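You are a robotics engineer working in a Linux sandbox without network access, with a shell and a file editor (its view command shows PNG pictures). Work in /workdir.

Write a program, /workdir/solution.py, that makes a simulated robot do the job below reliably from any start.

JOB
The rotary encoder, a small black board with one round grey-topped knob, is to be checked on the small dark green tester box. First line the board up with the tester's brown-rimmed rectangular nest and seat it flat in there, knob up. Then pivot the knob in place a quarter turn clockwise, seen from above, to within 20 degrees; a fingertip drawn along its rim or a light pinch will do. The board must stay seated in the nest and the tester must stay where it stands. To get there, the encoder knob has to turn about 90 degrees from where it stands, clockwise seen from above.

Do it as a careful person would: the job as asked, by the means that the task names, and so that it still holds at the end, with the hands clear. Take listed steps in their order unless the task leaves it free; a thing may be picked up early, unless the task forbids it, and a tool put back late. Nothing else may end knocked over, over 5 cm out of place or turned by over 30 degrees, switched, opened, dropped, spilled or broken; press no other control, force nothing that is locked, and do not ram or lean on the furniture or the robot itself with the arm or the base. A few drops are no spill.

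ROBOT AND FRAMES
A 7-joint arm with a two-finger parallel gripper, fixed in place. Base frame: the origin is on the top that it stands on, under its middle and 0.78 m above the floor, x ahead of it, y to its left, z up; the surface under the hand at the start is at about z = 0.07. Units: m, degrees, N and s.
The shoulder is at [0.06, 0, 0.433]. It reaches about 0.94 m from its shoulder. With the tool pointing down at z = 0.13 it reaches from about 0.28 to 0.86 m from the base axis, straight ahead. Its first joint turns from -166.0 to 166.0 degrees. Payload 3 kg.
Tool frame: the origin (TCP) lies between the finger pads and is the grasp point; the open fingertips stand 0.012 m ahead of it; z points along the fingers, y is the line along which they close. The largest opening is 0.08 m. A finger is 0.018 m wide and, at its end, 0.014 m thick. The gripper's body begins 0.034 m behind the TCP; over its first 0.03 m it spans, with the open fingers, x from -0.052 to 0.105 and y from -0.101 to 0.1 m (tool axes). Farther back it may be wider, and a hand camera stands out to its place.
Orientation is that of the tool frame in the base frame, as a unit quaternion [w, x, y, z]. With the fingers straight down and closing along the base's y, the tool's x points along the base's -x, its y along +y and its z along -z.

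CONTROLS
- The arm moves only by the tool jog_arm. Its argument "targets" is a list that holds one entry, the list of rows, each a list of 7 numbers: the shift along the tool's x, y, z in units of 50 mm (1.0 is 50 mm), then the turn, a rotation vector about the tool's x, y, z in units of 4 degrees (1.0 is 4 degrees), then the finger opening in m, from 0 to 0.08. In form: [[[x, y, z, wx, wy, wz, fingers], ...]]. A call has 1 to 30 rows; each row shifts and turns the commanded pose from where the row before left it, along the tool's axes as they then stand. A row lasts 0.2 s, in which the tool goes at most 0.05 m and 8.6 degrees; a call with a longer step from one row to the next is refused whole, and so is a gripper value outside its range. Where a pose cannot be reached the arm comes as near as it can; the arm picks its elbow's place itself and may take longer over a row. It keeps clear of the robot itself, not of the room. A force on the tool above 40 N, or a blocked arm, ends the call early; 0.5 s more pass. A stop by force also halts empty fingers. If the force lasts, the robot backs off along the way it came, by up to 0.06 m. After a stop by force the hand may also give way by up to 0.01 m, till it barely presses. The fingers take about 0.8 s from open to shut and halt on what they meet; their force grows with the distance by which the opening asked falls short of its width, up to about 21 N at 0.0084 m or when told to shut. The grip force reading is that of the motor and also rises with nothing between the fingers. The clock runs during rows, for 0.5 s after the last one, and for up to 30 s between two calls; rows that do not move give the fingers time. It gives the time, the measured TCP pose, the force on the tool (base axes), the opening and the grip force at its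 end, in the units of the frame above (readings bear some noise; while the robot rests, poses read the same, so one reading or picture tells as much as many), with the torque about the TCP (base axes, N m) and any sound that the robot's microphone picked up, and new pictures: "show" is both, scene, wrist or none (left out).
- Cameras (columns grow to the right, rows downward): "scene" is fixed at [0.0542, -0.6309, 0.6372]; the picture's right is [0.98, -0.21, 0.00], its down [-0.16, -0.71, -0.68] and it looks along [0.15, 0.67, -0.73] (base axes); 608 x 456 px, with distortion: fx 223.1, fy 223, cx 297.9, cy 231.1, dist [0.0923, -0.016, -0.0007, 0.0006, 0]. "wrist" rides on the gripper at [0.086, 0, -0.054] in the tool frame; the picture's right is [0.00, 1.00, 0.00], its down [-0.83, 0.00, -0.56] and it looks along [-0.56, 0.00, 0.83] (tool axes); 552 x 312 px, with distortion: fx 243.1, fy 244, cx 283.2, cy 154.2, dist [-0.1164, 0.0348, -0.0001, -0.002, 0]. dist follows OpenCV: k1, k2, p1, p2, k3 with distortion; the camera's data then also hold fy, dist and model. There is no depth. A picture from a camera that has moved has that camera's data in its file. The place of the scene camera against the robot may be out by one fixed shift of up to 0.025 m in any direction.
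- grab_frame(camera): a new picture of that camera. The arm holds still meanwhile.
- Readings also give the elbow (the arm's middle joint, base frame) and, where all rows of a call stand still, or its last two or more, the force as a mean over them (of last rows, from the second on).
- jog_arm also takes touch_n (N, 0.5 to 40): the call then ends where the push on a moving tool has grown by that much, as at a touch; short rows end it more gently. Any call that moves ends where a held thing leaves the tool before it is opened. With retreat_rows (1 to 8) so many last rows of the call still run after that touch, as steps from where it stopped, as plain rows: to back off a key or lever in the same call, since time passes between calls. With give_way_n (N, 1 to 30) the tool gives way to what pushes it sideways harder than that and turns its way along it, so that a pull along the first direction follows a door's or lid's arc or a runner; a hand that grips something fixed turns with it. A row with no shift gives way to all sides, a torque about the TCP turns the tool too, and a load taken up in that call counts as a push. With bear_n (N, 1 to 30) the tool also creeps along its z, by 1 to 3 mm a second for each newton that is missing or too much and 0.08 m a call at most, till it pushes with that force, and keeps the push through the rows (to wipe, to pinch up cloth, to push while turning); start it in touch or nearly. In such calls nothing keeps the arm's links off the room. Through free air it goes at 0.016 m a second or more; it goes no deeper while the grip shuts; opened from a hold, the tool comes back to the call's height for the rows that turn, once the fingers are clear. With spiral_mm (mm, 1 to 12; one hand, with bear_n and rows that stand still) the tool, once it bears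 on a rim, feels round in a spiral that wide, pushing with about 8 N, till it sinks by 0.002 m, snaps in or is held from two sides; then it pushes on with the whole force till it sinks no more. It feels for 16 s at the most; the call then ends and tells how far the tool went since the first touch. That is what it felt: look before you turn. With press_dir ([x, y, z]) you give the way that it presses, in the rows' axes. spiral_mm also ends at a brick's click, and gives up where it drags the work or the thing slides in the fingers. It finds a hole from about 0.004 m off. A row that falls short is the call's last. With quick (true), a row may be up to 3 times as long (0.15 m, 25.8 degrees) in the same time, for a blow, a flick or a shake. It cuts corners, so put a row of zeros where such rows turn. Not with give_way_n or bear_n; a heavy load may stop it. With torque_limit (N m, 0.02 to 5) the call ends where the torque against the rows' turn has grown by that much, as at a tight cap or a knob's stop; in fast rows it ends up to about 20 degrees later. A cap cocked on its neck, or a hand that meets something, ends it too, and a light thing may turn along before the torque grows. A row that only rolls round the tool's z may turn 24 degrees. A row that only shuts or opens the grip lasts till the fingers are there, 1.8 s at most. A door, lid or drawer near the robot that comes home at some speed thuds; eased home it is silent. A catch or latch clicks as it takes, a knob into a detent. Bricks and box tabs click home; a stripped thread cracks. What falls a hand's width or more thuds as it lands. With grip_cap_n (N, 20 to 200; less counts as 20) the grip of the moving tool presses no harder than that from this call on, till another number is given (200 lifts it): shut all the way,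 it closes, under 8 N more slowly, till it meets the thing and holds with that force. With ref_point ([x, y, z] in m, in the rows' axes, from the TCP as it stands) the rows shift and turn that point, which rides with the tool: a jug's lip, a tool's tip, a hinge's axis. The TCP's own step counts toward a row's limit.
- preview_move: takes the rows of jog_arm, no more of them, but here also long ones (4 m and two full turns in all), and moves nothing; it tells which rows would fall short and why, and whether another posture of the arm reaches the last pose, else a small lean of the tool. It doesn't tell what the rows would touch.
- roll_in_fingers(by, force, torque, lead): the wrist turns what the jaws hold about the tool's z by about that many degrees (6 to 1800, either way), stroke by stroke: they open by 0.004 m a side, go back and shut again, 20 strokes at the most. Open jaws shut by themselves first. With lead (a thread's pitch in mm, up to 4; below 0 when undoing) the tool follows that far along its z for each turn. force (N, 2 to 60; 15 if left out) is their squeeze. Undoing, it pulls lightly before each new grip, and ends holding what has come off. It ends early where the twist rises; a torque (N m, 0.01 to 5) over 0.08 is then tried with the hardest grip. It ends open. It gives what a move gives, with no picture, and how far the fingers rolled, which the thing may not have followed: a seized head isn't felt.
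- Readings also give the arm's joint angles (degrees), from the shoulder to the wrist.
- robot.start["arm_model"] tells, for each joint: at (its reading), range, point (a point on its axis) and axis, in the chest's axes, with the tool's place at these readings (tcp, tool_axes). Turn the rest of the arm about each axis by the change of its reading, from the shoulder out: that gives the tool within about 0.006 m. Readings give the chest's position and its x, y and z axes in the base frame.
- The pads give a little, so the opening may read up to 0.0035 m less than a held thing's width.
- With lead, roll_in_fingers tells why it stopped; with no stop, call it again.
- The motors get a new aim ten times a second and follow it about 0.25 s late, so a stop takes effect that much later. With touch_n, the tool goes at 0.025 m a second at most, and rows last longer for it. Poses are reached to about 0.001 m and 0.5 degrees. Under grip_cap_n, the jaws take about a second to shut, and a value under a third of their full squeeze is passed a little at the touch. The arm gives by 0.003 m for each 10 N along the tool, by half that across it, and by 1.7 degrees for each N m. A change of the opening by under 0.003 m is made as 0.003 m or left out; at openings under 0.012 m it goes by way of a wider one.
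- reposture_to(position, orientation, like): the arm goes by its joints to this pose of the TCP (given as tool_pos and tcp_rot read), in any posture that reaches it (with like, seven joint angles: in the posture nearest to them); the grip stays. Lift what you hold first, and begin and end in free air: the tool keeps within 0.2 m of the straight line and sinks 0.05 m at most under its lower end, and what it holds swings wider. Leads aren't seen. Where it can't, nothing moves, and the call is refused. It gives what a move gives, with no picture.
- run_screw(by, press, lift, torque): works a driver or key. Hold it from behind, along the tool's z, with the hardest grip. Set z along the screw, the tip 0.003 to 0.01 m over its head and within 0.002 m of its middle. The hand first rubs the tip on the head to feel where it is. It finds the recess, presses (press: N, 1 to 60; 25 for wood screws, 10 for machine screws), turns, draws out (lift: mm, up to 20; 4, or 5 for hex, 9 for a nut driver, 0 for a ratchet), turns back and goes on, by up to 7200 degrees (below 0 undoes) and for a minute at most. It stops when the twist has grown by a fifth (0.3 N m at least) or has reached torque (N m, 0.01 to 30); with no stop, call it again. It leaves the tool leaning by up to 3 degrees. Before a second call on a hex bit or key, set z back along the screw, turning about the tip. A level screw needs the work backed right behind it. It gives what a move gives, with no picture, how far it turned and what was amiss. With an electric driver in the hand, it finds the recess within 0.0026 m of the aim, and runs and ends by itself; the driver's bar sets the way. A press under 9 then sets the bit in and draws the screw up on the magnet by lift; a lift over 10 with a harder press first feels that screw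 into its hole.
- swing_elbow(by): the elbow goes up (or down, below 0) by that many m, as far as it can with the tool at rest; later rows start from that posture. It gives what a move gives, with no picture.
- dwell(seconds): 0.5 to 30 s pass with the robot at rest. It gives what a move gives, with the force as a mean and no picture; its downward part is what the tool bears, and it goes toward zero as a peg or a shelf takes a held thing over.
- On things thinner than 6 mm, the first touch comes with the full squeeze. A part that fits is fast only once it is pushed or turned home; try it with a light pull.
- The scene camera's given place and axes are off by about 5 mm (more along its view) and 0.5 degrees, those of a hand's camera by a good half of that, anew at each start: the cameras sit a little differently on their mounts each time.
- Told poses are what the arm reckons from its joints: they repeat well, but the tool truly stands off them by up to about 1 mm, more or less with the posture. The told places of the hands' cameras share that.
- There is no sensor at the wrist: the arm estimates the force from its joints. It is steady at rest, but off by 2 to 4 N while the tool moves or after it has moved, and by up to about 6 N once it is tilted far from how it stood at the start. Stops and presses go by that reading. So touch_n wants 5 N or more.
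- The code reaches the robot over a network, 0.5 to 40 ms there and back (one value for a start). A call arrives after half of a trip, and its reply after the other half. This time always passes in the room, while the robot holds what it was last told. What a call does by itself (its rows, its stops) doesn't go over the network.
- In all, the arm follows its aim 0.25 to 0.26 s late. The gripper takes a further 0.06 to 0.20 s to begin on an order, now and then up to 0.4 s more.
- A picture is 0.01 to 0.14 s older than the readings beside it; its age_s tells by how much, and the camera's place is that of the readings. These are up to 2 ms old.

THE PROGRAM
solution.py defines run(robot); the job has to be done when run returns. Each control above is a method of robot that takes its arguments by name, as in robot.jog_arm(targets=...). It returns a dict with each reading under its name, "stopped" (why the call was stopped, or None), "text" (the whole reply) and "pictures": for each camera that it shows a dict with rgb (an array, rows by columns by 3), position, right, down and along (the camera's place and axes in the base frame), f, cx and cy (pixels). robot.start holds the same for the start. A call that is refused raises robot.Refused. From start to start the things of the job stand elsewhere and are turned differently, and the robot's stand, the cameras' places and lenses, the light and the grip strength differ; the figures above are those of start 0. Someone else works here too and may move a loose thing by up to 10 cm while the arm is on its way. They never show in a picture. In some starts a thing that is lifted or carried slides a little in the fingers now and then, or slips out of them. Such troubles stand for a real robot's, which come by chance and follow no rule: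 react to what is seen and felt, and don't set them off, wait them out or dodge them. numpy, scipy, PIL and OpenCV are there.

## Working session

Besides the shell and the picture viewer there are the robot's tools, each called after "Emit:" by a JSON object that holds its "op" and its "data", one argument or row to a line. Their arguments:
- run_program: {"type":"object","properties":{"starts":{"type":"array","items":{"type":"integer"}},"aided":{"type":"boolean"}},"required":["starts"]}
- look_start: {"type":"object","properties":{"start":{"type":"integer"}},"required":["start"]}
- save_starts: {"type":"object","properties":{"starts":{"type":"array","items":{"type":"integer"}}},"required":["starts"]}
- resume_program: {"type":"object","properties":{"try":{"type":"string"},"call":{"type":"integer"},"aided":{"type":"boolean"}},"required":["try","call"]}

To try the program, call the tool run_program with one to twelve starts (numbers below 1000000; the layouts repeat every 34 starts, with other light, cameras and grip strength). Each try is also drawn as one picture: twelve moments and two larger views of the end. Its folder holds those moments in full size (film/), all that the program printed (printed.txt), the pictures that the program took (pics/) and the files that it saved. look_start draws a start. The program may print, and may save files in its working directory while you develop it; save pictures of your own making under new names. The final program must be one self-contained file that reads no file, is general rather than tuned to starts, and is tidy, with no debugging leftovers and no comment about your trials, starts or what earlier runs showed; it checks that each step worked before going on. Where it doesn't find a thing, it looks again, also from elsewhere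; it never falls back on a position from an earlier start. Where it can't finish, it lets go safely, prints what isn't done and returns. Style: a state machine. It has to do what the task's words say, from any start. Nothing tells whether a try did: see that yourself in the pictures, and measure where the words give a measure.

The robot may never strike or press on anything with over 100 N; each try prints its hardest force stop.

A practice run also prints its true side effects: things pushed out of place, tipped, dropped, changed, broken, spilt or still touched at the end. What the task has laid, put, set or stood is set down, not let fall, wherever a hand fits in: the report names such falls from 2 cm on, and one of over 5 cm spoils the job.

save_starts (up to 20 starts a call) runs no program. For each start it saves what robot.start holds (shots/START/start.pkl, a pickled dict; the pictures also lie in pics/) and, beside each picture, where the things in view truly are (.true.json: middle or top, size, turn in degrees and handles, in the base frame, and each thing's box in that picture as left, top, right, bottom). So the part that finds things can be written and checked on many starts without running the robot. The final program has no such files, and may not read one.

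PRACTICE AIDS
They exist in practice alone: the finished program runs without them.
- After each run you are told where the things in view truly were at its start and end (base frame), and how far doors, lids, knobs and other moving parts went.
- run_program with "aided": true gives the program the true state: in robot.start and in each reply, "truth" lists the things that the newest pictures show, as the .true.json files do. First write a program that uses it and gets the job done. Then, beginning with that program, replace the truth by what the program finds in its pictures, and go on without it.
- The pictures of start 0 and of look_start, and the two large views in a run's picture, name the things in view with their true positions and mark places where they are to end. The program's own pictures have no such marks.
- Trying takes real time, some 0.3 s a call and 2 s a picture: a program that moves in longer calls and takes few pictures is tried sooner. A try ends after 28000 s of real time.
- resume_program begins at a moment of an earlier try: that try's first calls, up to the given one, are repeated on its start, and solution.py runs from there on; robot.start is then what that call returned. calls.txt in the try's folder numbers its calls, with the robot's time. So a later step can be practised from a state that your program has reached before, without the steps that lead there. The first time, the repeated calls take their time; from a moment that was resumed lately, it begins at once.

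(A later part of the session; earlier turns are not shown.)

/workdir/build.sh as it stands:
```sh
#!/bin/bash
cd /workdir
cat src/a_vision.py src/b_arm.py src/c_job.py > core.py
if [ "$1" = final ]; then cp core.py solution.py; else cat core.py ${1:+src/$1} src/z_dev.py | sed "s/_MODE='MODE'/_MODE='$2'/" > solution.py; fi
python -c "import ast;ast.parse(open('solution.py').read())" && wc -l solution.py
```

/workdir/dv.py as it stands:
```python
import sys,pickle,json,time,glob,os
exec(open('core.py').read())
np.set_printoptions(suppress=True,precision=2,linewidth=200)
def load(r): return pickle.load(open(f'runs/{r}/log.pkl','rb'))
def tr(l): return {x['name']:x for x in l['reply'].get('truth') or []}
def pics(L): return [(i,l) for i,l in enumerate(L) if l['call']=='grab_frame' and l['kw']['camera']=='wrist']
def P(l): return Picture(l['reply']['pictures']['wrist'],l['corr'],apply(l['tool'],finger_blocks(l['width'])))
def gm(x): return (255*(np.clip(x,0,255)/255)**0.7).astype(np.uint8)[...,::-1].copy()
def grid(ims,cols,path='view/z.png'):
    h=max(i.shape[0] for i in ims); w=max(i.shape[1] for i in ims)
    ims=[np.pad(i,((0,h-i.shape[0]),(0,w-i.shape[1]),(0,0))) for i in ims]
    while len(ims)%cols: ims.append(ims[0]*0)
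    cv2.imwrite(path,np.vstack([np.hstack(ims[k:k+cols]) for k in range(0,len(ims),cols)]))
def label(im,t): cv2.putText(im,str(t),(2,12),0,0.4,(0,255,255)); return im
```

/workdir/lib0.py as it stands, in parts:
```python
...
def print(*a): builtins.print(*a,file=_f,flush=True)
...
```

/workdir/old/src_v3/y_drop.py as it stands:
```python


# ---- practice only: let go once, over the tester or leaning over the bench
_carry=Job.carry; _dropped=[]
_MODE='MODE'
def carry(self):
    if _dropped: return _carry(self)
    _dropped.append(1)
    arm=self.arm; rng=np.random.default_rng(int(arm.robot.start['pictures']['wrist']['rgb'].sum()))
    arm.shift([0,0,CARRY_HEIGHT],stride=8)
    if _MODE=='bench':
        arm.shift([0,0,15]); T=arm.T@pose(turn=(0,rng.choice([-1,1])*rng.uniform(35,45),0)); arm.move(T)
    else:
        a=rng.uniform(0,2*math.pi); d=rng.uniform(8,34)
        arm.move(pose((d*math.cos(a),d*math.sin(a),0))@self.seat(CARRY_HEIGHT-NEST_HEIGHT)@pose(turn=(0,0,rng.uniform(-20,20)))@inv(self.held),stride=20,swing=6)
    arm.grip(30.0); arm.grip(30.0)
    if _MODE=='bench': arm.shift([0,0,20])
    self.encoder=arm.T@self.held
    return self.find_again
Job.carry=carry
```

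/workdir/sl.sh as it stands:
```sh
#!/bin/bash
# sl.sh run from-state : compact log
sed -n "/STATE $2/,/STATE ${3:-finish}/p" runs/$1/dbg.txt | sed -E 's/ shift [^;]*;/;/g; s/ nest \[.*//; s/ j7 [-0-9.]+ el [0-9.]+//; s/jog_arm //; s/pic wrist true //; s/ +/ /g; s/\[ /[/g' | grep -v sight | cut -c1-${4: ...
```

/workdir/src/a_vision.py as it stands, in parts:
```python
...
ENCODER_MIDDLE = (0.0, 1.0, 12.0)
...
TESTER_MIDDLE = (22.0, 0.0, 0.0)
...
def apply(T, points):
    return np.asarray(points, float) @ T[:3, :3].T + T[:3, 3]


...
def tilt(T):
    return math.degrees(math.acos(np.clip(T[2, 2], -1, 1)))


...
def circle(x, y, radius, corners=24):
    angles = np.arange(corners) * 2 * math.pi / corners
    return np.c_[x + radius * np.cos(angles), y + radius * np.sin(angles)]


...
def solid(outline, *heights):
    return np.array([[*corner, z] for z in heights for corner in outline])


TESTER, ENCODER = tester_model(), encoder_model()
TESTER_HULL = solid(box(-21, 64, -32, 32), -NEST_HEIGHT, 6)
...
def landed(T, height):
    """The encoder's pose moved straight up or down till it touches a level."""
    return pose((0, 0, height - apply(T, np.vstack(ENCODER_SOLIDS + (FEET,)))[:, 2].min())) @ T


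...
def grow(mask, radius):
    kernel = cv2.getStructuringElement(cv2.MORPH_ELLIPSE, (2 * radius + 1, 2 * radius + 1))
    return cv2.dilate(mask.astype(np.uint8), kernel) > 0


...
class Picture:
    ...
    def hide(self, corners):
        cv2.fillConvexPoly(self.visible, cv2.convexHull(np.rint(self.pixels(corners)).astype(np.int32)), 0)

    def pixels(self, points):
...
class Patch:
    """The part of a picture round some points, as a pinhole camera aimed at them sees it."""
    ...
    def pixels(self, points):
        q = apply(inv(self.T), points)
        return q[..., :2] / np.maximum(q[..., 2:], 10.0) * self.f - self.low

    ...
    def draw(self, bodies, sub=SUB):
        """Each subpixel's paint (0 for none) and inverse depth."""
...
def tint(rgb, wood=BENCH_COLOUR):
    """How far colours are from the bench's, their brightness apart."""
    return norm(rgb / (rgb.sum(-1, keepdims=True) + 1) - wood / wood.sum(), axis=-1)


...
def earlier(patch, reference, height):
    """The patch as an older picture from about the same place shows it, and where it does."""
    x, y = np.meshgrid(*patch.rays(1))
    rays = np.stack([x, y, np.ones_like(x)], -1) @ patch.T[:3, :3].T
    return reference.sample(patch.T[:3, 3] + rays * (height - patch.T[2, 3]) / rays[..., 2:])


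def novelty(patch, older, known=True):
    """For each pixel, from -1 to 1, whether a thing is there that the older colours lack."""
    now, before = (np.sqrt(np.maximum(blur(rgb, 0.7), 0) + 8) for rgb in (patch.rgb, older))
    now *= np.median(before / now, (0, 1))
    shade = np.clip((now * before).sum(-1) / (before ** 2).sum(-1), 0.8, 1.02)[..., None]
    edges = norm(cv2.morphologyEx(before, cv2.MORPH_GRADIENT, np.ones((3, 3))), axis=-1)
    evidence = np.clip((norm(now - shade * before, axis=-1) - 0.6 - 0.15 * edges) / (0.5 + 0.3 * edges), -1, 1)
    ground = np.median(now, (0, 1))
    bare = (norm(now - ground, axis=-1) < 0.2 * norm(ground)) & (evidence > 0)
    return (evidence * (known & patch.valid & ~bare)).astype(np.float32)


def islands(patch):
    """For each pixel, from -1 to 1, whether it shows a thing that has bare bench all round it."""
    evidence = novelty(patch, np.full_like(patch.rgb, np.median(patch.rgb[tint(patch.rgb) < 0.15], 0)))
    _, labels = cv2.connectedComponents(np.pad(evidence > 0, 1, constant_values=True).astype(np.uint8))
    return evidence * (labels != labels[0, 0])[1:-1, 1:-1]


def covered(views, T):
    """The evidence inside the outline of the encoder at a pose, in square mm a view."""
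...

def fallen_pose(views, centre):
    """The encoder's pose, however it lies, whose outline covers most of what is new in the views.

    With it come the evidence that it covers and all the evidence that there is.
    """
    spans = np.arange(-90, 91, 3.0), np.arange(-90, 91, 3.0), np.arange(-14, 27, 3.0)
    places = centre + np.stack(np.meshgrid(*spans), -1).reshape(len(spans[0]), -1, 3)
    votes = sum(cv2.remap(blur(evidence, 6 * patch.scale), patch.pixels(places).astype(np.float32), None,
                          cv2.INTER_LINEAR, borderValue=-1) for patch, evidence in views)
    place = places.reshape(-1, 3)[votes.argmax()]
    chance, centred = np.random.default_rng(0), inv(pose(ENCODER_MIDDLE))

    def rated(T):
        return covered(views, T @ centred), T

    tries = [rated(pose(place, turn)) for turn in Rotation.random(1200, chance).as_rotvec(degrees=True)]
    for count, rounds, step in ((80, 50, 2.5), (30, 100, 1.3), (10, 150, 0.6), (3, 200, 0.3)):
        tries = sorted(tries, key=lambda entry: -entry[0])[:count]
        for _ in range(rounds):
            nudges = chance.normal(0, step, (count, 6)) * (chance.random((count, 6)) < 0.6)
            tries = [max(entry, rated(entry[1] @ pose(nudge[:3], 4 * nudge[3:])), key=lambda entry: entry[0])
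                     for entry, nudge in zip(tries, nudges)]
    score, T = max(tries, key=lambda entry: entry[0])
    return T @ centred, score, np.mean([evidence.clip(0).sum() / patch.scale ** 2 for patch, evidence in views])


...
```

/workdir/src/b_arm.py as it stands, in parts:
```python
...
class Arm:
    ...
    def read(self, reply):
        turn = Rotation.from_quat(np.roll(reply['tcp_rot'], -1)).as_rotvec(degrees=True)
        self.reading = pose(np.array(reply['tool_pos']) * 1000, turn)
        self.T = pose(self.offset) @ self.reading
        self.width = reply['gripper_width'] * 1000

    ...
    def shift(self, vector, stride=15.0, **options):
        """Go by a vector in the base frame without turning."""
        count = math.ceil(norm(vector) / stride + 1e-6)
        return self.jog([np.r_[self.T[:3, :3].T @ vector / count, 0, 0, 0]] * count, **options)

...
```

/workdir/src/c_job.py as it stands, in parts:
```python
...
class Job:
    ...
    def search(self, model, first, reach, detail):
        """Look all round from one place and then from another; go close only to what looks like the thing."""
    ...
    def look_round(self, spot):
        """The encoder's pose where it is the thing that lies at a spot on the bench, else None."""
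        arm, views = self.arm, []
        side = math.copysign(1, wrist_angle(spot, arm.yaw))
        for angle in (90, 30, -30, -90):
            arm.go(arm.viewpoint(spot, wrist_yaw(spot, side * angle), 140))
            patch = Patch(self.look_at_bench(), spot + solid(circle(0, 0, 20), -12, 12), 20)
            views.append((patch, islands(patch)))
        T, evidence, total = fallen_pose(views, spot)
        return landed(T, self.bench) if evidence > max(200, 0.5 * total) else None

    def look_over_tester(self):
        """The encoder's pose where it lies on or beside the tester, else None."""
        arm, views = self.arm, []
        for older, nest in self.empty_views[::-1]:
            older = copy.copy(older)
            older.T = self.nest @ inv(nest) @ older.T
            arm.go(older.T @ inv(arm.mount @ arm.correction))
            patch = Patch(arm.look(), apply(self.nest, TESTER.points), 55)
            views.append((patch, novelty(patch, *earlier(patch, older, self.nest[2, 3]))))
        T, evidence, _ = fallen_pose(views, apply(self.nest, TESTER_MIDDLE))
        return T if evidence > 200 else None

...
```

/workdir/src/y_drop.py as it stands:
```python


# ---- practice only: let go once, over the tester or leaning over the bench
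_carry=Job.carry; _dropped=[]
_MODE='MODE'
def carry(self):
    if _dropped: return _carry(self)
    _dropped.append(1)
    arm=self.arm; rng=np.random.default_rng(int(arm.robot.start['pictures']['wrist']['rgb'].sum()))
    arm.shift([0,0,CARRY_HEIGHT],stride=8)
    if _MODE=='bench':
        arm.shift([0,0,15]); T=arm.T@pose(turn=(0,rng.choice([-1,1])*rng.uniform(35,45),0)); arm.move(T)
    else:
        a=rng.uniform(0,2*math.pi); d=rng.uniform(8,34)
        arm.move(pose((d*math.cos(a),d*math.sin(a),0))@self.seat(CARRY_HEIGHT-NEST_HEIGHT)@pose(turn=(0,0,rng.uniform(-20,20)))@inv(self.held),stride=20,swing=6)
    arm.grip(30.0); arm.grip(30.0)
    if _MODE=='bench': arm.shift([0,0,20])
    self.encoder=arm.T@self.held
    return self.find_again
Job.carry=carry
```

Emit:
{"op": "run_program", "data": {
  "starts": [3,5,14,30],
  "aided": true
}}

```text
start 3: the program ran to its end; ended at 113 s after 80 calls; force stops 0; side effects: none; picture: runs/014_start3/film.png
truly, at the start (base frame, m): rotary encoder middle [0.407, -0.174, 0.077], turned -137.0 degrees; encoder nest top [0.635, 0.02, 0.09], turned 0.0 degrees; encoder knob middle [0.405, -0.172, 0.093], turned to 0.0 degrees (shut 0.0, open 360.0)
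truly, at the end (base frame, m): rotary encoder middle [0.636, 0.021, 0.097], turned 1.0 degrees; encoder nest top [0.635, 0.02, 0.09], turned 0.0 degrees; encoder knob middle [0.636, 0.018, 0.113], turned to 90.2 degrees (shut 0.0, open 360.0); encoder tester switch middle [0.685, 0.009, 0.094], turned to 12.0 degrees (shut -12.0, open 12.0); encoder tester middle [0.657, 0.02, 0.083], turned 0.0 degrees; hot plate switch middle [0.603, 0.241, 0.097], turned to -12.0 degrees (shut -12.0, open 12.0); probe lead middle [0.826, 0.142, 0.077]; probe lead middle [0.855, 0.21, 0.08]; reflow hot plate middle [0.645, 0.318, 0.104], turned 0.0 degrees; meter dial middle [0.8, 0.29, 0.11], turned to -60.0 degrees (shut -60.0, open 60.0); multimeter middle [0.8, 0.296, 0.093], turned 0.0 degrees; parts scale middle [0.352, 0.17, 0.08], turned 0.0 degrees; test probe middle [0.985, 0.215, 0.077], turned 0.0 degrees; test probe middle [0.985, 0.265, 0.077], turned 0.0 degrees
truly, parts that move: encoder knob turns from 0 (shut) to 360 (open) degrees: 0 at the start, 0 to 90.2 on the way, 90.2 at the end; encoder tester switch turns from -12 (shut) to 12 (open) degrees: 12 at the start, 12 to 12 on the way, 12 at the end; hot plate switch turns from -12 (shut) to 12 (open) degrees: -12 at the start, -12 to -12 on the way, -12 at the end; meter dial turns from -60 (shut) to 60 (open) degrees: -60 at the start, -60 to -60 on the way, -60 at the end; tare button slides from 0 (shut) to 2 (open) mm: -0 at the start, -0 to -0 on the way, -0 at the end
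The board is seated and the knob is turned by 94 degrees clockwise.
grasp find_again grasp carry find_again grasp carry line_up lower inspect turn inspect finish

start 5: the program ran to its end; ended at 172 s after 116 calls; force stops 0; side effects: none; picture: runs/014_start5/film.png
truly, at the start (base frame, m): rotary encoder middle [0.143, -0.506, 0.077], turned 54.0 degrees; encoder nest top [0.331, -0.515, 0.09], turned -45.0 degrees; encoder knob middle [0.145, -0.508, 0.093], turned to 0.0 degrees (shut 0.0, open 360.0); tare button middle [0.228, -0.257, 0.089], slid to -0.0 (shut 0.0, open 0.002); parts scale middle [0.237, -0.209, 0.08], turned -45.0 degrees; encoder tester middle [0.347, -0.53, 0.083], turned -45.0 degrees; hot plate switch middle [0.456, -0.326, 0.097], turned to -12.0 degrees (shut -12.0, open 12.0); encoder tester switch middle [0.359, -0.557, 0.094], turned to 12.0 degrees (shut -12.0, open 12.0); reflow hot plate middle [0.54, -0.302, 0.104], turned -45.0 degrees; charger board middle [0.522, -0.027, 0.358], turned -50.0 degrees
truly, at the end (base frame, m): rotary encoder middle [0.331, -0.515, 0.097], turned -44.0 degrees; encoder nest top [0.331, -0.515, 0.09], turned -45.0 degrees; encoder knob middle [0.329, -0.518, 0.113], turned to 89.2 degrees (shut 0.0, open 360.0); encoder tester switch middle [0.359, -0.557, 0.094], turned to 12.0 degrees (shut -12.0, open 12.0); encoder tester middle [0.347, -0.53, 0.083], turned -45.0 degrees; probe lead middle [0.543, -0.554, 0.077]; hot plate switch middle [0.456, -0.326, 0.097], turned to -12.0 degrees (shut -12.0, open 12.0); probe lead middle [0.612, -0.527, 0.08]; meter dial middle [0.629, -0.431, 0.11], turned to -60.0 degrees (shut -60.0, open 60.0); reflow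 hot plate middle [0.54, -0.302, 0.104], turned -45.0 degrees; multimeter middle [0.634, -0.427, 0.093], turned -45.0 degrees; test probe middle [0.707, -0.615, 0.077], turned -45.0 degrees; test probe middle [0.743, -0.58, 0.077], turned -45.0 degrees
truly, parts that move: encoder knob turns from 0 (shut) to 360 (open) degrees: 0 at the start, -0.1 to 89.2 on the way, 89.2 at the end; tare button slides from 0 (shut) to 2 (open) mm: -0 at the start, -0 to -0 on the way, -0 at the end; hot plate switch turns from -12 (shut) to 12 (open) degrees: -12 at the start, -12 to -12 on the way, -12 at the end; encoder tester switch turns from -12 (shut) to 12 (open) degrees: 12 at the start, 12 to 12 on the way, 12 at the end; meter dial turns from -60 (shut) to 60 (open) degrees: -60 at the start, -60 to -60 on the way, -60 at the end; grey fan switch turns from -12 (shut) to 12 (open) degrees: -12 at the start, -12 to -12 on the way, -12 at the end
The board is seated and the knob is turned by 89 degrees clockwise.
grasp find_again grasp carry find_again grasp carry line_up find_again look_over_tester pick_up put_down find_again grasp carry line_up lower inspect turn inspect finish

start 14: the program ran to its end; ended at 112 s after 72 calls; force stops 0; side effects: none; picture: runs/014_start14/film.png
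truly, at the start (base frame, m): rotary encoder middle [0.242, -0.588, 0.077], turned 51.0 degrees; encoder nest top [0.386, -0.559, 0.09], turned -45.0 degrees; encoder knob middle [0.245, -0.59, 0.093], turned to 0.0 degrees (shut 0.0, open 360.0); hot plate switch middle [0.491, -0.291, 0.097], turned to -12.0 degrees (shut -12.0, open 12.0); tare button middle [0.282, -0.302, 0.089], slid to -0.0 (shut 0.0, open 0.002); parts scale middle [0.291, -0.253, 0.08], turned -45.0 degrees; reflow hot plate middle [0.575, -0.266, 0.104], turned -45.0 degrees; grey fan rotor middle [0.607, -0.079, 0.17], turned to -0.0 degrees (shut 0.0, open 360.0); controller board middle [0.563, 0.018, 0.297], turned -52.0 degrees; positioning drawer middle [0.65, -0.043, 0.37], slid to 0.0 (shut 0.0, open 0.115); displays drawer middle [0.65, -0.043, 0.304], slid to 0.0 (shut 0.0, open 0.115); pasted circuit board middle [0.502, -0.078, 0.072], turned -45.0 degrees; chargers drawer middle [0.56, 0.047, 0.37], slid to 0.0 (shut 0.0, open 0.115); controllers drawer middle [0.56, 0.047, 0.304], slid to 0.0 (shut 0.0, open 0.115); grey fan switch middle [0.614, -0.145, 0.088], turned to -12.0 degrees (shut -12.0, open 12.0); pasted circuit board middle [0.442, -0.039, 0.072], turned -45.0 degrees
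truly, at the end (base frame, m): rotary encoder middle [0.336, -0.564, 0.079], turned -93.0 degrees; encoder nest top [0.386, -0.559, 0.09], turned -45.0 degrees; encoder knob middle [0.338, -0.58, 0.078], turned to -0.6 degrees (shut 0.0, open 360.0); encoder tester switch middle [0.414, -0.602, 0.094], turned to 12.0 degrees (shut -12.0, open 12.0); encoder tester middle [0.401, -0.575, 0.083], turned -45.0 degrees; probe lead middle [0.579, -0.519, 0.077]; probe lead middle [0.647, -0.491, 0.08]; hot plate switch middle [0.491, -0.291, 0.097], turned to -12.0 degrees (shut -12.0, open 12.0); tare button middle [0.282, -0.302, 0.089], slid to -0.0 (shut 0.0, open 0.002); meter dial middle [0.665, -0.396, 0.11], turned to -60.0 degrees (shut -60.0, open 60.0); multimeter middle [0.669, -0.391, 0.093], turned -45.0 degrees; parts scale middle [0.291, -0.253, 0.08], turned -45.0 degrees; reflow hot plate middle [0.575, -0.266, 0.104], turned -45.0 degrees; test probe middle [0.778, -0.544, 0.077], turned -45.0 degrees; power resistor middle [0.794, -0.493, 0.077], turned -45.0 degrees
truly, parts that move: encoder knob turns from 0 (shut) to 360 (open) degrees: 0 at the start, -0.6 to 0 on the way, -0.6 at the end; hot plate switch turns from -12 (shut) to 12 (open) degrees: -12 at the start, -12 to -12 on the way, -12 at the end; tare button slides from 0 (shut) to 2 (open) mm: -0 at the start, -0 to -0 on the way, -0 at the end; grey fan rotor turns from 0 (shut) to 360 (open) degrees: -0 at the start, -0 to -0 on the way, -0 at the end; positioning drawer slides from 0 (shut) to 115 (open) mm: 0 at the start, 0 to 0 on the way, 0 at the end; displays drawer slides from 0 (shut) to 115 (open) mm: 0 at the start, 0 to 0 on the way, 0 at the end; chargers drawer slides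 from 0 (shut) to 115 (open) mm: 0 at the start, 0 to 0 on the way, 0 at the end; controllers drawer slides from 0 (shut) to 115 (open) mm: 0 at the start, 0 to 0 on the way, 0 at the end
Not done: the encoder lies where the fingers can not get at it.
grasp find_again grasp carry find_again look_round pick_up find_again look_over_tester pick_up give_up

start 30: the program ran to its end; ended at 151 s after 89 calls; force stops 0; side effects: encoder on the floor; picture: runs/014_start30/film.png
truly, at the start (base frame, m): rotary encoder middle [0.084, -0.465, 0.077], turned 78.0 degrees; encoder nest top [0.357, -0.541, 0.09], turned -45.0 degrees; encoder knob middle [0.087, -0.466, 0.093], turned to 0.0 degrees (shut 0.0, open 360.0); charger board middle [0.557, -0.062, 0.358], turned -50.0 degrees; display module middle [0.651, -0.151, 0.293], turned -42.0 degrees; controller board middle [0.563, -0.052, 0.297], turned -52.0 degrees; positioning drawer middle [0.65, -0.114, 0.37], slid to 0.0 (shut 0.0, open 0.115); chargers drawer middle [0.56, -0.024, 0.37], slid to 0.0 (shut 0.0, open 0.115); controller board middle [0.526, -0.023, 0.297], turned -49.0 degrees; charger board middle [0.585, -0.036, 0.358], turned -41.0 degrees; hot plate switch middle [0.491, -0.362, 0.097], turned to -12.0 degrees (shut -12.0, open 12.0); displays drawer middle [0.65, -0.114, 0.304], slid to 0.0 (shut 0.0, open 0.115); controllers drawer middle [0.56, -0.024, 0.304], slid to 0.0 (shut 0.0, open 0.115); motion sensor board middle [0.702, -0.205, 0.297], turned -39.0 degrees; grey fan rotor middle [0.607, -0.15, 0.17], turned to -0.0 degrees (shut 0.0, open 360.0); parts scale middle [0.263, -0.235, 0.08], turned -45.0 degrees
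truly, at the end (base frame, m): encoder nest top [0.357, -0.541, 0.09], turned -45.0 degrees; hot plate switch middle [0.491, -0.362, 0.097], turned to -12.0 degrees (shut -12.0, open 12.0); encoder tester middle [0.373, -0.556, 0.083], turned -45.0 degrees; encoder tester switch middle [0.385, -0.584, 0.094], turned to 12.0 degrees (shut -12.0, open 12.0); tare button middle [0.254, -0.283, 0.089], slid to -0.0 (shut 0.0, open 0.002); parts scale middle [0.263, -0.235, 0.08], turned -45.0 degrees; reflow hot plate middle [0.575, -0.337, 0.104], turned -45.0 degrees; probe lead middle [0.579, -0.589, 0.077]; meter dial middle [0.665, -0.466, 0.11], turned to -60.0 degrees (shut -60.0, open 60.0); pasted circuit board middle [0.502, -0.148, 0.072], turned -45.0 degrees; multimeter middle [0.669, -0.462, 0.093], turned -45.0 degrees; grey fan switch middle [0.614, -0.216, 0.088], turned to -12.0 degrees (shut -12.0, open 12.0); pasted circuit board middle [0.442, -0.109, 0.072], turned -45.0 degrees; probe lead middle [0.647, -0.562, 0.08]; grey fan rotor middle [0.607, -0.15, 0.17], turned to -0.0 degrees (shut 0.0, open 360.0); fume fan middle [0.607, -0.149, 0.154], turned -45.0 degrees
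truly, parts that move: encoder knob turns from 0 (shut) to 360 (open) degrees: 0 at the start, -0.1 to 0 on the way, -0.1 at the end; positioning drawer slides from 0 (shut) to 115 (open) mm: 0 at the start, 0 to 0 on the way, 0 at the end; chargers drawer slides from 0 (shut) to 115 (open) mm: 0 at the start, 0 to 0 on the way, 0 at the end; hot plate switch turns from -12 (shut) to 12 (open) degrees: -12 at the start, -12 to -12 on the way, -12 at the end; displays drawer slides from 0 (shut) to 115 (open) mm: 0 at the start, 0 to 0 on the way, 0 at the end; controllers drawer slides from 0 (shut) to 115 (open) mm: 0 at the start, 0 to 0 on the way, 0 at the end; grey fan rotor turns from 0 (shut) to 360 (open) degrees: -0 at the start, -0 to -0 on the way, -0 at the end; tare button slides from 0 (shut) to 2 (open) mm: -0 at the start, -0 to -0 on the way, -0 at the end
Not done: the encoder was not found.
grasp carry find_again look_round look_round look_over_tester find_encoder give_up
```

```bash
cd /workdir && for s in 3 5; do ./sl.sh 014_start$s grasp find_again 130 | head -6; done; ./sl.sh 014_start14 carry give_up 200 | awk '/ enc \[0/{last=$0; next} /fallen/{print last} !/fit/{print}' | grep -v "w 0.08 " | head -40
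```

```text
STATE grasp
 #21 t 43.1 p [405.1 -172. 147.8] F [-0.5, 0.9, 0.2] w 0.0451 0.0 
 #22 enc [0.407, -0.174, 0.077] -137.0 0 knob [0.405, -0.172, 0.093] 0.0
 fit E like 0.89 at [406.62 -173.09 70.25] yaw -137.2 tilt 0.1;
 pointer 275.0 33.3 4.2
 #23 t 44.6 p [406.1 -173.7 122.9] F [-0.5, -0.2, -1.0] w 0.0451 0.0 
STATE grasp
 #22 t 43.3 p [145.4 -509.1 148.1] F [0.4, 0.5, 1.0] w 0.0451 0.2 
 #23 enc [0.143, -0.506, 0.077] 54.0 0 knob [0.145, -0.508, 0.093] 0.0
 fit E like 0.92 at [144.63 -510.47 69.89] yaw 53.6 tilt 0.0;
 pointer None 14.4 4.3
 #24 t 44.7 p [144.5 -509.9 121.9] F [0.6, 1.2, 0.3] w 0.0451 0.0 
STATE carry
 #36 t 54.8 p [289.3 -526. 132.5] F [-1.9, -1.4, 0.1] w 0.014 26.6 
 #37 t 55.7 p [289.3 -525.6 147.4] F [0.2, -0.2, -1.6] w 0.014 27.8 
 #38 t 57.6 p [289.3 -526.1 148. ] F [-1.5, -1.5, 3.5] w 0.014 27.3 
 #39 t 58.8 p [289.4 -526.1 147.9] F [-1.3, -1.2, 3.5] w 0.03 0.2 
 #40 t 59.5 p [289.4 -526.1 147.9] F [-1.4, -1.3, 3.5] w 0.03 0.1 
 #41 t 60.5 p [289.5 -525.7 167.4] F [-2.4, -0.4, 0.2] w 0.03 0.1 
STATE find_again
 #42 t 61.6 p [289.5 -525.7 167.3] F [-2.4, -0.5, 0.1] w 0.0796 0.2 
 #43 t 62.5 p [289.6 -525.4 186.2] F [-2.3, -1.2, -0.7] w 0.0796 0.0 
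 #44 t 64.7 p [286.4 -528.9 187.3] F [0.2, 1.8, 2.4] w 0.0796 0.0 
STATE look_round
 #46 t 70.6 p [325. -564.2 142. ] F [-3.4, 1.5, 1.9] w 0.0796 0.0 
 #48 t 73.2 p [331.5 -560.7 142.2] F [-2.0, 0.1, 2.2] w 0.0796 0.0 
 #50 t 75.6 p [332.2 -552.5 143. ] F [-2.3, -0.5, 0.6] w 0.0796 0.0 
 #52 t 78.0 p [324.5 -548.5 142.8] F [-1.0, -0.5, 1.3] w 0.0796 0.1 
 #53 enc [0.337, -0.553, 0.079] -116.0 95 knob [0.333, -0.569, 0.078] -0.6
 fallen 400 of 532 knob [332.28 -557.07 89.14] tilt 20
STATE pick_up
 plan False (array([330.76, -557.2 , 102.07]), 'lean', 12, 'open', 45.0, 'held', array([3.44, 0.02, -28.75, -10.19, -3.58, 141.74]))
 #54 t 81.3 p [324.6 -548.5 151.7] F [-0.6, -2.4, -0.6] w 0.0445 0.1 
 #55 t 84.7 p [332.1 -557.5 151.6] F [-1.6, 0.1, 3.0] w 0.0445 0.0 
 #56 t 86.2 p [332.3 -558.4 120.6] F [-2.8, -0.2, 0.8] w 0.0445 0.1 
 #57 t 88.7 p [331.5 -558.5 101.3] F [-2.7, -0.2, 3.0] w 0.0445 0.1 
 #58 t 89.5 p [331. -558.5 102.6] F [-1.2, 2.3, 2.1] w 0.0445 0.1 
 #59 t 90.2 p [331.1 -558.4 102.4] F [-1.1, 2.2, 2.1] w 0.0445 0.0 
 #60 t 91.5 p [332. -558.2 103. ] F [-3.2, 0.0, 2.5] w 0.0 21.5 
 #61 t 92.7 p [331.8 -558.1 102. ] F [-0.1, 0.5, 1.5] w 0.0449 0.1 
STATE find_again
 #62 t 94.0 p [331.8 -558.5 160.9] F [-2.2, 0.3, -1.5] w 0.0449 0.1 
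STATE look_over_tester
 #71 enc [0.336, -0.564, 0.079] -93.0 95 knob [0.338, -0.58, 0.078] -0.6
 fallen 557 of 720 knob [330.85 -564.67 63.18] tilt 140
STATE pick_up
 plan False None
STATE give_up
```

```bash
cd /workdir && for s in 3 5 14; do ./sl.sh 014_start$s grasp find_again 150 | sed -n '5,14p'| grep -E "enc|fit|STATE" | head -5; done; cat > d23.py <<'EOF'
from dv import *
def truth_pose(t):
    e,k=(np.array(t[n]['centre'])*1000 for n in('rotary encoder','encoder knob')); return e,k
def round_views(L,idx):
    V=[]
    ls=[L[i] for i in idx]
    # the spot is where the optical axes meet
    p=P(ls[0]); spot=apply(p.T,(0,0,140))
    for l in ls:
        p=P(l); p.hide(apply(l['nest'],TESTER_HULL)); patch=Patch(p,spot+solid(circle(0,0,20),-12,12),20); V.append((patch,islands(patch)))
    return V,spot
def tester_views(L,idx):
    refs=[l for i,l in pics(L) if l['state']=='calibrate'][-4:][::-1]; V=[]; nest=L[idx[0]]['nest']
    for i,q in zip(idx,refs):
        l=L[i]; patch=Patch(P(l),apply(nest,TESTER.points),55); V.append((patch,novelty(patch,*earlier(patch,P({**q,'corr':l['corr']}),nest[2,3]))))
    return V,apply(nest,TESTER_MIDDLE)
def show(V,T,ims,name):
    for patch,e in V:
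        lab,_=patch.draw([(ENCODER,T)],2); u=tuple(map(float,patch.pixels(apply(T,ENCODER_MIDDLE))*2))
        im=cv2.resize(gm(patch.rgb*(0.6+0.4*patch.valid[...,None])),None,fx=2,fy=2,interpolation=cv2.INTER_CUBIC); ev=cv2.resize(np.dstack([e*127+128]*3).astype(np.uint8),None,fx=2,fy=2)
        m=lab>0
        for x in (im,ev): x[m!=grow(m,1)]=(0,0,255); ims.append(label(cv2.getRectSubPix(x,(180,180),u),name))
if __name__=='__main__':
    L=load('014_start14'); ims=[]
    for V,c in (round_views(L,[47,49,51,53]),tester_views(L,[65,67,69,71])):
        T,e,t=fallen_pose(V,c); print(e,t,tilt(T)); show(V,T,ims,'')
    grid(ims,8)
EOF
python d23.py
```

```text
 #24 enc [0.491, -0.166, 0.078] -133.0 0 knob [0.489, -0.164, 0.093] 0.0
 fit E like 0.39 at [407.7 -167.28 70.22] yaw -134.4 tilt 0.0;
STATE find_again
STATE grasp
 #31 enc [0.505, -0.165, 0.077] -132.0 0 knob [0.503, -0.163, 0.093] 0.0
 #25 enc [0.18, -0.447, 0.077] 41.0 0 knob [0.182, -0.449, 0.093] 0.0 nest None None
 fit E like -0.01 at [149.36 -509.02 69.88] yaw 58.2 tilt 0.0;
STATE find_again
STATE grasp
 #32 enc [0.18, -0.447, 0.077] 41.0 0 knob [0.182, -0.449, 0.093] 0.0
STATE find_again
STATE grasp
 #28 enc [0.288, -0.523, 0.077] 32.0 0 knob [0.29, -0.526, 0.093] -0.0
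 fit E like 0.90 at [288.84 -525.24 70.29] yaw 31.7 tilt 0.0;
 #30 enc [0.288, -0.523, 0.077] 32.0 0 knob [0.29, -0.526, 0.093] -0.0
321.82266993215336 421.9193678469365 20.030575323523173
557.3517357969343 720.7727274692894 139.78460339966344
```

View /workdir/view/z.png

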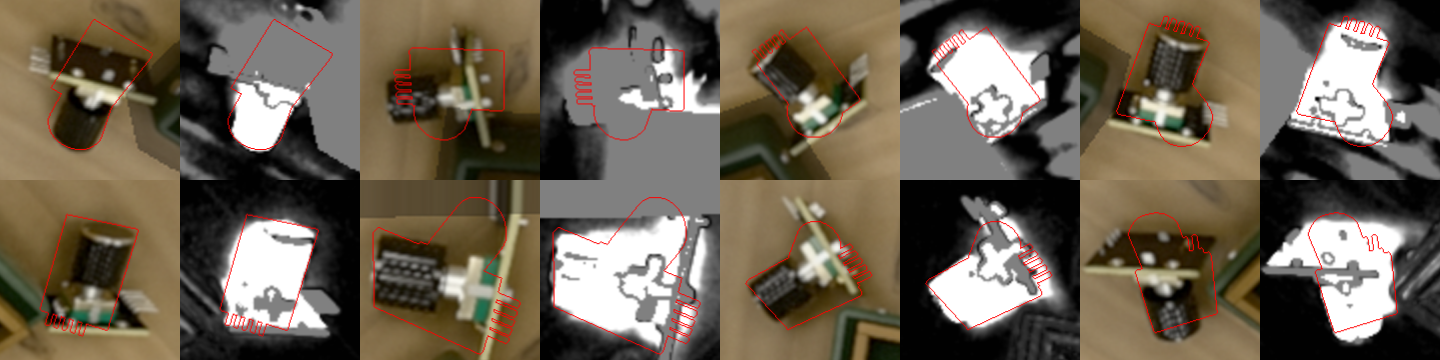

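```bash
cd /workdir && cat > d24.py <<'EOF'
from dv import *
# collect episodes: (name, [(patch, older, known)], centre, bench, true middle, true knob, tilt, kind)
E=[]
for r in sorted(os.listdir('runs')):
    if r<'010': continue
    L=load(r); ps=pics(L); refs=[l for i,l in ps if l['state']=='calibrate'][-4:][::-1]
    kinds=('look_round','look_over_tester') if r>'011' else ('carry',)
    g=[]; n=0
    for i,l in ps:
        if l['state'] not in kinds or (g and g[0]['state']!=l['state']): g=[]
        if l['state'] in kinds: g.append(l)
        if len(g)<4: continue
        ls,g=g,[]; t={}
        for q in ls: t.update(tr(q))
        if 'rotary encoder' not in t or 'encoder knob' not in t: continue
        e,k=(np.array(t[x]['centre'])*1000 for x in('rotary encoder','encoder knob')); nest=l['nest']; V=[]
        if l['state']=='look_round':
            c=apply(P(ls[0]).T,(0,0,140)); c[2]=l['bench']+12
            if norm(c[:2]-e[:2])>35: continue
            for q in ls:
                p=P(q); p.hide(apply(nest,TESTER_HULL)); V.append((Patch(p,c+solid(circle(0,0,20),-12,12),20),None,None))
        else:
            c=apply(nest,TESTER_MIDDLE)
            if norm(c[:2]-e[:2])>85 or (r=='012_start30'): continue
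            for q,o in zip(ls,refs):
                patch=Patch(P(q),apply(nest,TESTER.points),55); V.append((patch,*earlier(patch,P({**o,'corr':q['corr']}),nest[2,3])))
        n+=1
        if n>3: break
        E.append((f'{r[1:3]}_{r[9:]}#{i}',V,c,l['bench'],e,k,t['rotary encoder']['tilt'],nest))
pickle.dump([(n,[(p.__dict__,o,k) for p,o,k in V],*x) for n,V,*x in E],open('falls.pkl','wb')); print(len(E),[e[0] for e in E])
n,V,*_=[e for e in E if e[0].startswith('14_14')][1]
patch,older,_=V[2]; u=patch.pixels(_ if False else np.array([338,-580,78.])).round().astype(int)
for dx in range(-24,25,3): print(dx,patch.rgb[u[1],u[0]+dx].round(),older[u[1],u[0]+dx].round())
EOF
python d24.py
```

```text
23 ['10_27#40', '10_28#39', '10_29#48', '10_31#39', '10_32#121', '10_33#40', '10_34#39', '10_35#39', '10_36#50', '10_37#39', '10_38#40', '12_28#41', '12_29#41', '12_31#41', '12_32#44', '13_27#45', '13_27#69', '13_3#45', '13_30#45', '13_9#45', '14_14#53', '14_14#71', '14_5#69']
-24 [112.  90.  59.] [107.  86.  55.]
-21 [110.  89.  57.] [108.  88.  57.]
-18 [101.  80.  48.] [105.  84.  53.]
-15 [85. 67. 40.] [101.  79.  50.]
-12 [62. 57. 48.] [101.  80.  49.]
-9 [25. 24. 21.] [105.  85.  54.]
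-6 [39. 37. 34.] [109.  88.  57.]
-3 [38. 37. 33.] [109.  88.  57.]
0 [29. 28. 23.] [106.  86.  53.]
3 [6. 6. 0.] [103.  82.  52.]
6 [9. 6. 2.] [98. 77. 48.]
9 [8. 5. 1.] [94. 73. 43.]
12 [8. 6. 2.] [103.  80.  48.]
15 [12.  5. -0.] [102.  80.  46.]
18 [30. 20.  2.] [103.  81.  47.]
21 [31. 19.  1.] [106.  84.  50.]
24 [36. 24.  2.] [109.  87.  53.]
```

```bash
cd /workdir && python - <<'EOF'
def sub(path,old,new,n=1):
    s=open(path).read(); assert s.count(old)==n,(path,old,s.count(old)); open(path,'w').write(s.replace(old,new))
A='src/a_vision.py'; C='src/c_job.py'
sub(A,'''    return (evidence * (known & patch.valid & ~bare)).astype(np.float32)
''','''    red, green, blue = np.moveaxis(now / before, -1, 0)
    shadow = (tint(older) < 0.12) & (np.abs(red - 0.72) < 0.2) & (np.maximum(green, blue) < 1.03 * red)
    evidence = np.where(shadow, np.minimum(evidence, -0.3), evidence)
    return (evidence * (known & patch.valid & ~bare)).astype(np.float32)
''')
sub(A,"def fallen_pose(views, centre):","def fallen_pose(views, centre, bench):")
sub(A,'''        return covered(views, T @ centred), T
''','''        sunk = landed(T @ centred, bench)[2, 3] - (T @ centred)[2, 3]
        return covered(views, T @ centred) - 20 * max(sunk - 1, 0), T
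''')
sub(C,"fallen_pose(views, spot)","fallen_pose(views, spot, self.bench)")
sub(C,"apply(self.nest, TESTER_MIDDLE))\n        return T if","apply(self.nest, TESTER_MIDDLE), self.bench)\n        return T if")
EOF
./build.sh y_drop.py bench; cat > d25.py <<'EOF'
from dv import *
from d23 import show
E=pickle.load(open('falls.pkl','rb')); part=int(sys.argv[1]); ims=[]
def mk(d): p=Patch.__new__(Patch); p.__dict__=d; return p
for n,V,c,bench,e,k,tl,nest in E[part::2]:
    vs=[]
    for d,o,kn in V:
        p=mk(d); vs.append((p,islands(p) if o is None else novelty(p,o,kn)))
    t0=time.time(); T,ev,tot=fallen_pose(vs,c,bench)
    ke=apply(T,(0,0,22.6))-k; me=apply(T,(0,3.2,7))-e
    print(n,'bench ' if V[0][1] is None else 'tester',round(ev),round(tot),'knob',ke.round(1),'mid-knob',(me-ke).round(1),'tilt',round(tilt(T)),tl,round(time.time()-t0),'BAD' if norm(ke)>4 or norm(me-ke)>3 else '',flush=True)
    if norm(ke)>4 or norm(me-ke)>3: show(vs,T,ims,n)
if ims: grid(ims,8,f'view/z{part}.png')
EOF
export OMP_NUM_THREADS=1 OPENBLAS_NUM_THREADS=1; rm -f view/z[01].png; (python d25.py 0 > o0 2>&1 & python d25.py 1 > o1 2>&1; wait); sort o0 o1
```

```text
1398 solution.py
10_27#40 tester 465 558 knob [-0.  -0.7 -1.5] mid-knob [-0.8  0.   0.7] tilt 17 16 4 
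10_28#39 tester 406 489 knob [-1.8 -1.5 -0.4] mid-knob [-1.1  0.3  0.4] tilt 1 0 3 
10_29#48 tester 462 761 knob [ 0.9 -1.2 -1.7] mid-knob [0.1 1.1 0.5] tilt 3 0 3 
10_31#39 tester 340 438 knob [-0.5  0.5  0.6] mid-knob [-0.2  0.2  0.6] tilt 104 102 3 
10_32#121 tester 476 762 knob [ 1.6 -0.9  0.9] mid-knob [-1.2 -0.6  0.4] tilt 2 0 3 
10_33#40 tester 489 895 knob [ 0.6 -1.6  0.3] mid-knob [-0.2  0.5  0.4] tilt 2 0 3 
10_34#39 tester 420 522 knob [-1.7 -0.5 -0.8] mid-knob [ 0.2 -0.   0.1] tilt 34 35 3 
10_35#39 tester 353 470 knob [-0.7 -0.6 -0.5] mid-knob [ 0.3 -0.5  0.5] tilt 103 102 3 
10_36#50 tester 358 457 knob [-0.6 -2.4 -1.1] mid-knob [ 0.8 -0.3  0.1] tilt 103 102 3 
10_37#39 tester 512 579 knob [0.1 0.9 0.9] mid-knob [-1.2  0.3 -0.1] tilt 13 14 3 
10_38#40 tester 316 424 knob [ 1.1 -1.4  0.9] mid-knob [ 0.4 -0.3 -0.5] tilt 92 92 3 
12_28#41 tester 466 550 knob [-2.  -1.9 -1.2] mid-knob [-0.8  0.1  0.8] tilt 17 16 3 
12_29#41 tester 471 538 knob [ 1.2 -0.7 -1.8] mid-knob [-0.7 -0.4  1. ] tilt 19 17 4 
12_31#41 tester 479 720 knob [-0.5 -0.4 -1.2] mid-knob [-0.1  0.4  0.9] tilt 18 16 3 
12_32#44 tester 476 540 knob [ 0.9 -1.1 -0.8] mid-knob [-0.6 -0.4  0.6] tilt 15 15 3 
13_27#45 bench  277 340 knob [-0.2 -0.7 -1. ] mid-knob [-0.  -0.2  0.3] tilt 95 95 2 
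13_27#69 bench  306 369 knob [-0.5 -0.8 -1.4] mid-knob [-0.4  0.2  1. ] tilt 97 95 2 
13_3#45 bench  292 348 knob [ 1.5  0.2 -0.6] mid-knob [-0.3 -0.2  0.6] tilt 96 95 2 
13_30#45 bench  228 288 knob [-0.3  1.6 -0.5] mid-knob [-0.3 -0.3  0.2] tilt 121 119 2 
13_9#45 bench  285 344 knob [-0.8  1.  -0.3] mid-knob [0.2 0.8 0.5] tilt 36 35 2 
14_14#53 bench  289 351 knob [-0.3  1.5 -0.7] mid-knob [-0.  -0.7  0.6] tilt 96 95 2 
14_14#71 tester 330 417 knob [-0.3  2.2 -0.4] mid-knob [-0.9 -0.4  0.5] tilt 95 95 4 
14_5#69 tester 369 432 knob [ 1.  -2.3 -0.9] mid-knob [-1.1  0.3  0.4] tilt 1 0 4 
```

```bash
cd /workdir && sed -i 's/if evidence > max(200, 0.5 \* total)/if evidence > max(150, 0.65 * total)/' src/c_job.py && python - <<'EOF'
s=open('src/y_drop.py').read()
s=s.replace("""    if _MODE=='bench':
        arm.shift([0,0,15]);""","""    bench=_MODE=='bench' or (_MODE=='mix' and rng.random()<0.4)
    if bench:
        way=(self.nest-arm.T)[:3,3]*(1,1,0); arm.shift(way*max(0,1-rng.uniform(65,110)/norm(way)))
        arm.shift([0,0,10]);""").replace("if _MODE=='bench': arm.shift([0,0,20])","if bench: arm.shift([0,0,20])").replace("rng.uniform(35,45)","rng.uniform(32,42)")
open('src/y_drop.py','w').write(s)
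EOF
./build.sh y_drop.py mix; cat > st.py <<'EOF'
import sys,re
for r in sys.argv[1:]:
    out=[];last=''
    for ln in open(r+'/dbg.txt'):
        m=re.search(r'true enc (\[.*?\]) (\S+) (\S+) knob',ln)
        if m: last=m[3]
        m=re.search(r'fallen (\d+) of (\d+).*tilt (\d+)',ln)
        if m: out.append(f'F{m[1]}/{m[2]} t{m[3]}({last})')
        m=re.search(r"plan (\w+) (None|.*'lean', (\d+), 'open', (\d+))",ln)
        if m: out.append(f'plan:{m[3]}/{m[4]}')
        m=re.search(r"landing .*'lean', (\d+), 'tilt', (\d+)",ln)
        if m: out.append(f'land:{m[1]}/{m[2]}')
        m=re.search(r'el [\d.]+ +(\S.*)',ln)
        if m: out.append('['+re.sub(r'stopped in row \d+: the ','',m[1].strip())[:22]+']')
    print(r[5:],*out)
EOF
```

```text
1400 solution.py
```

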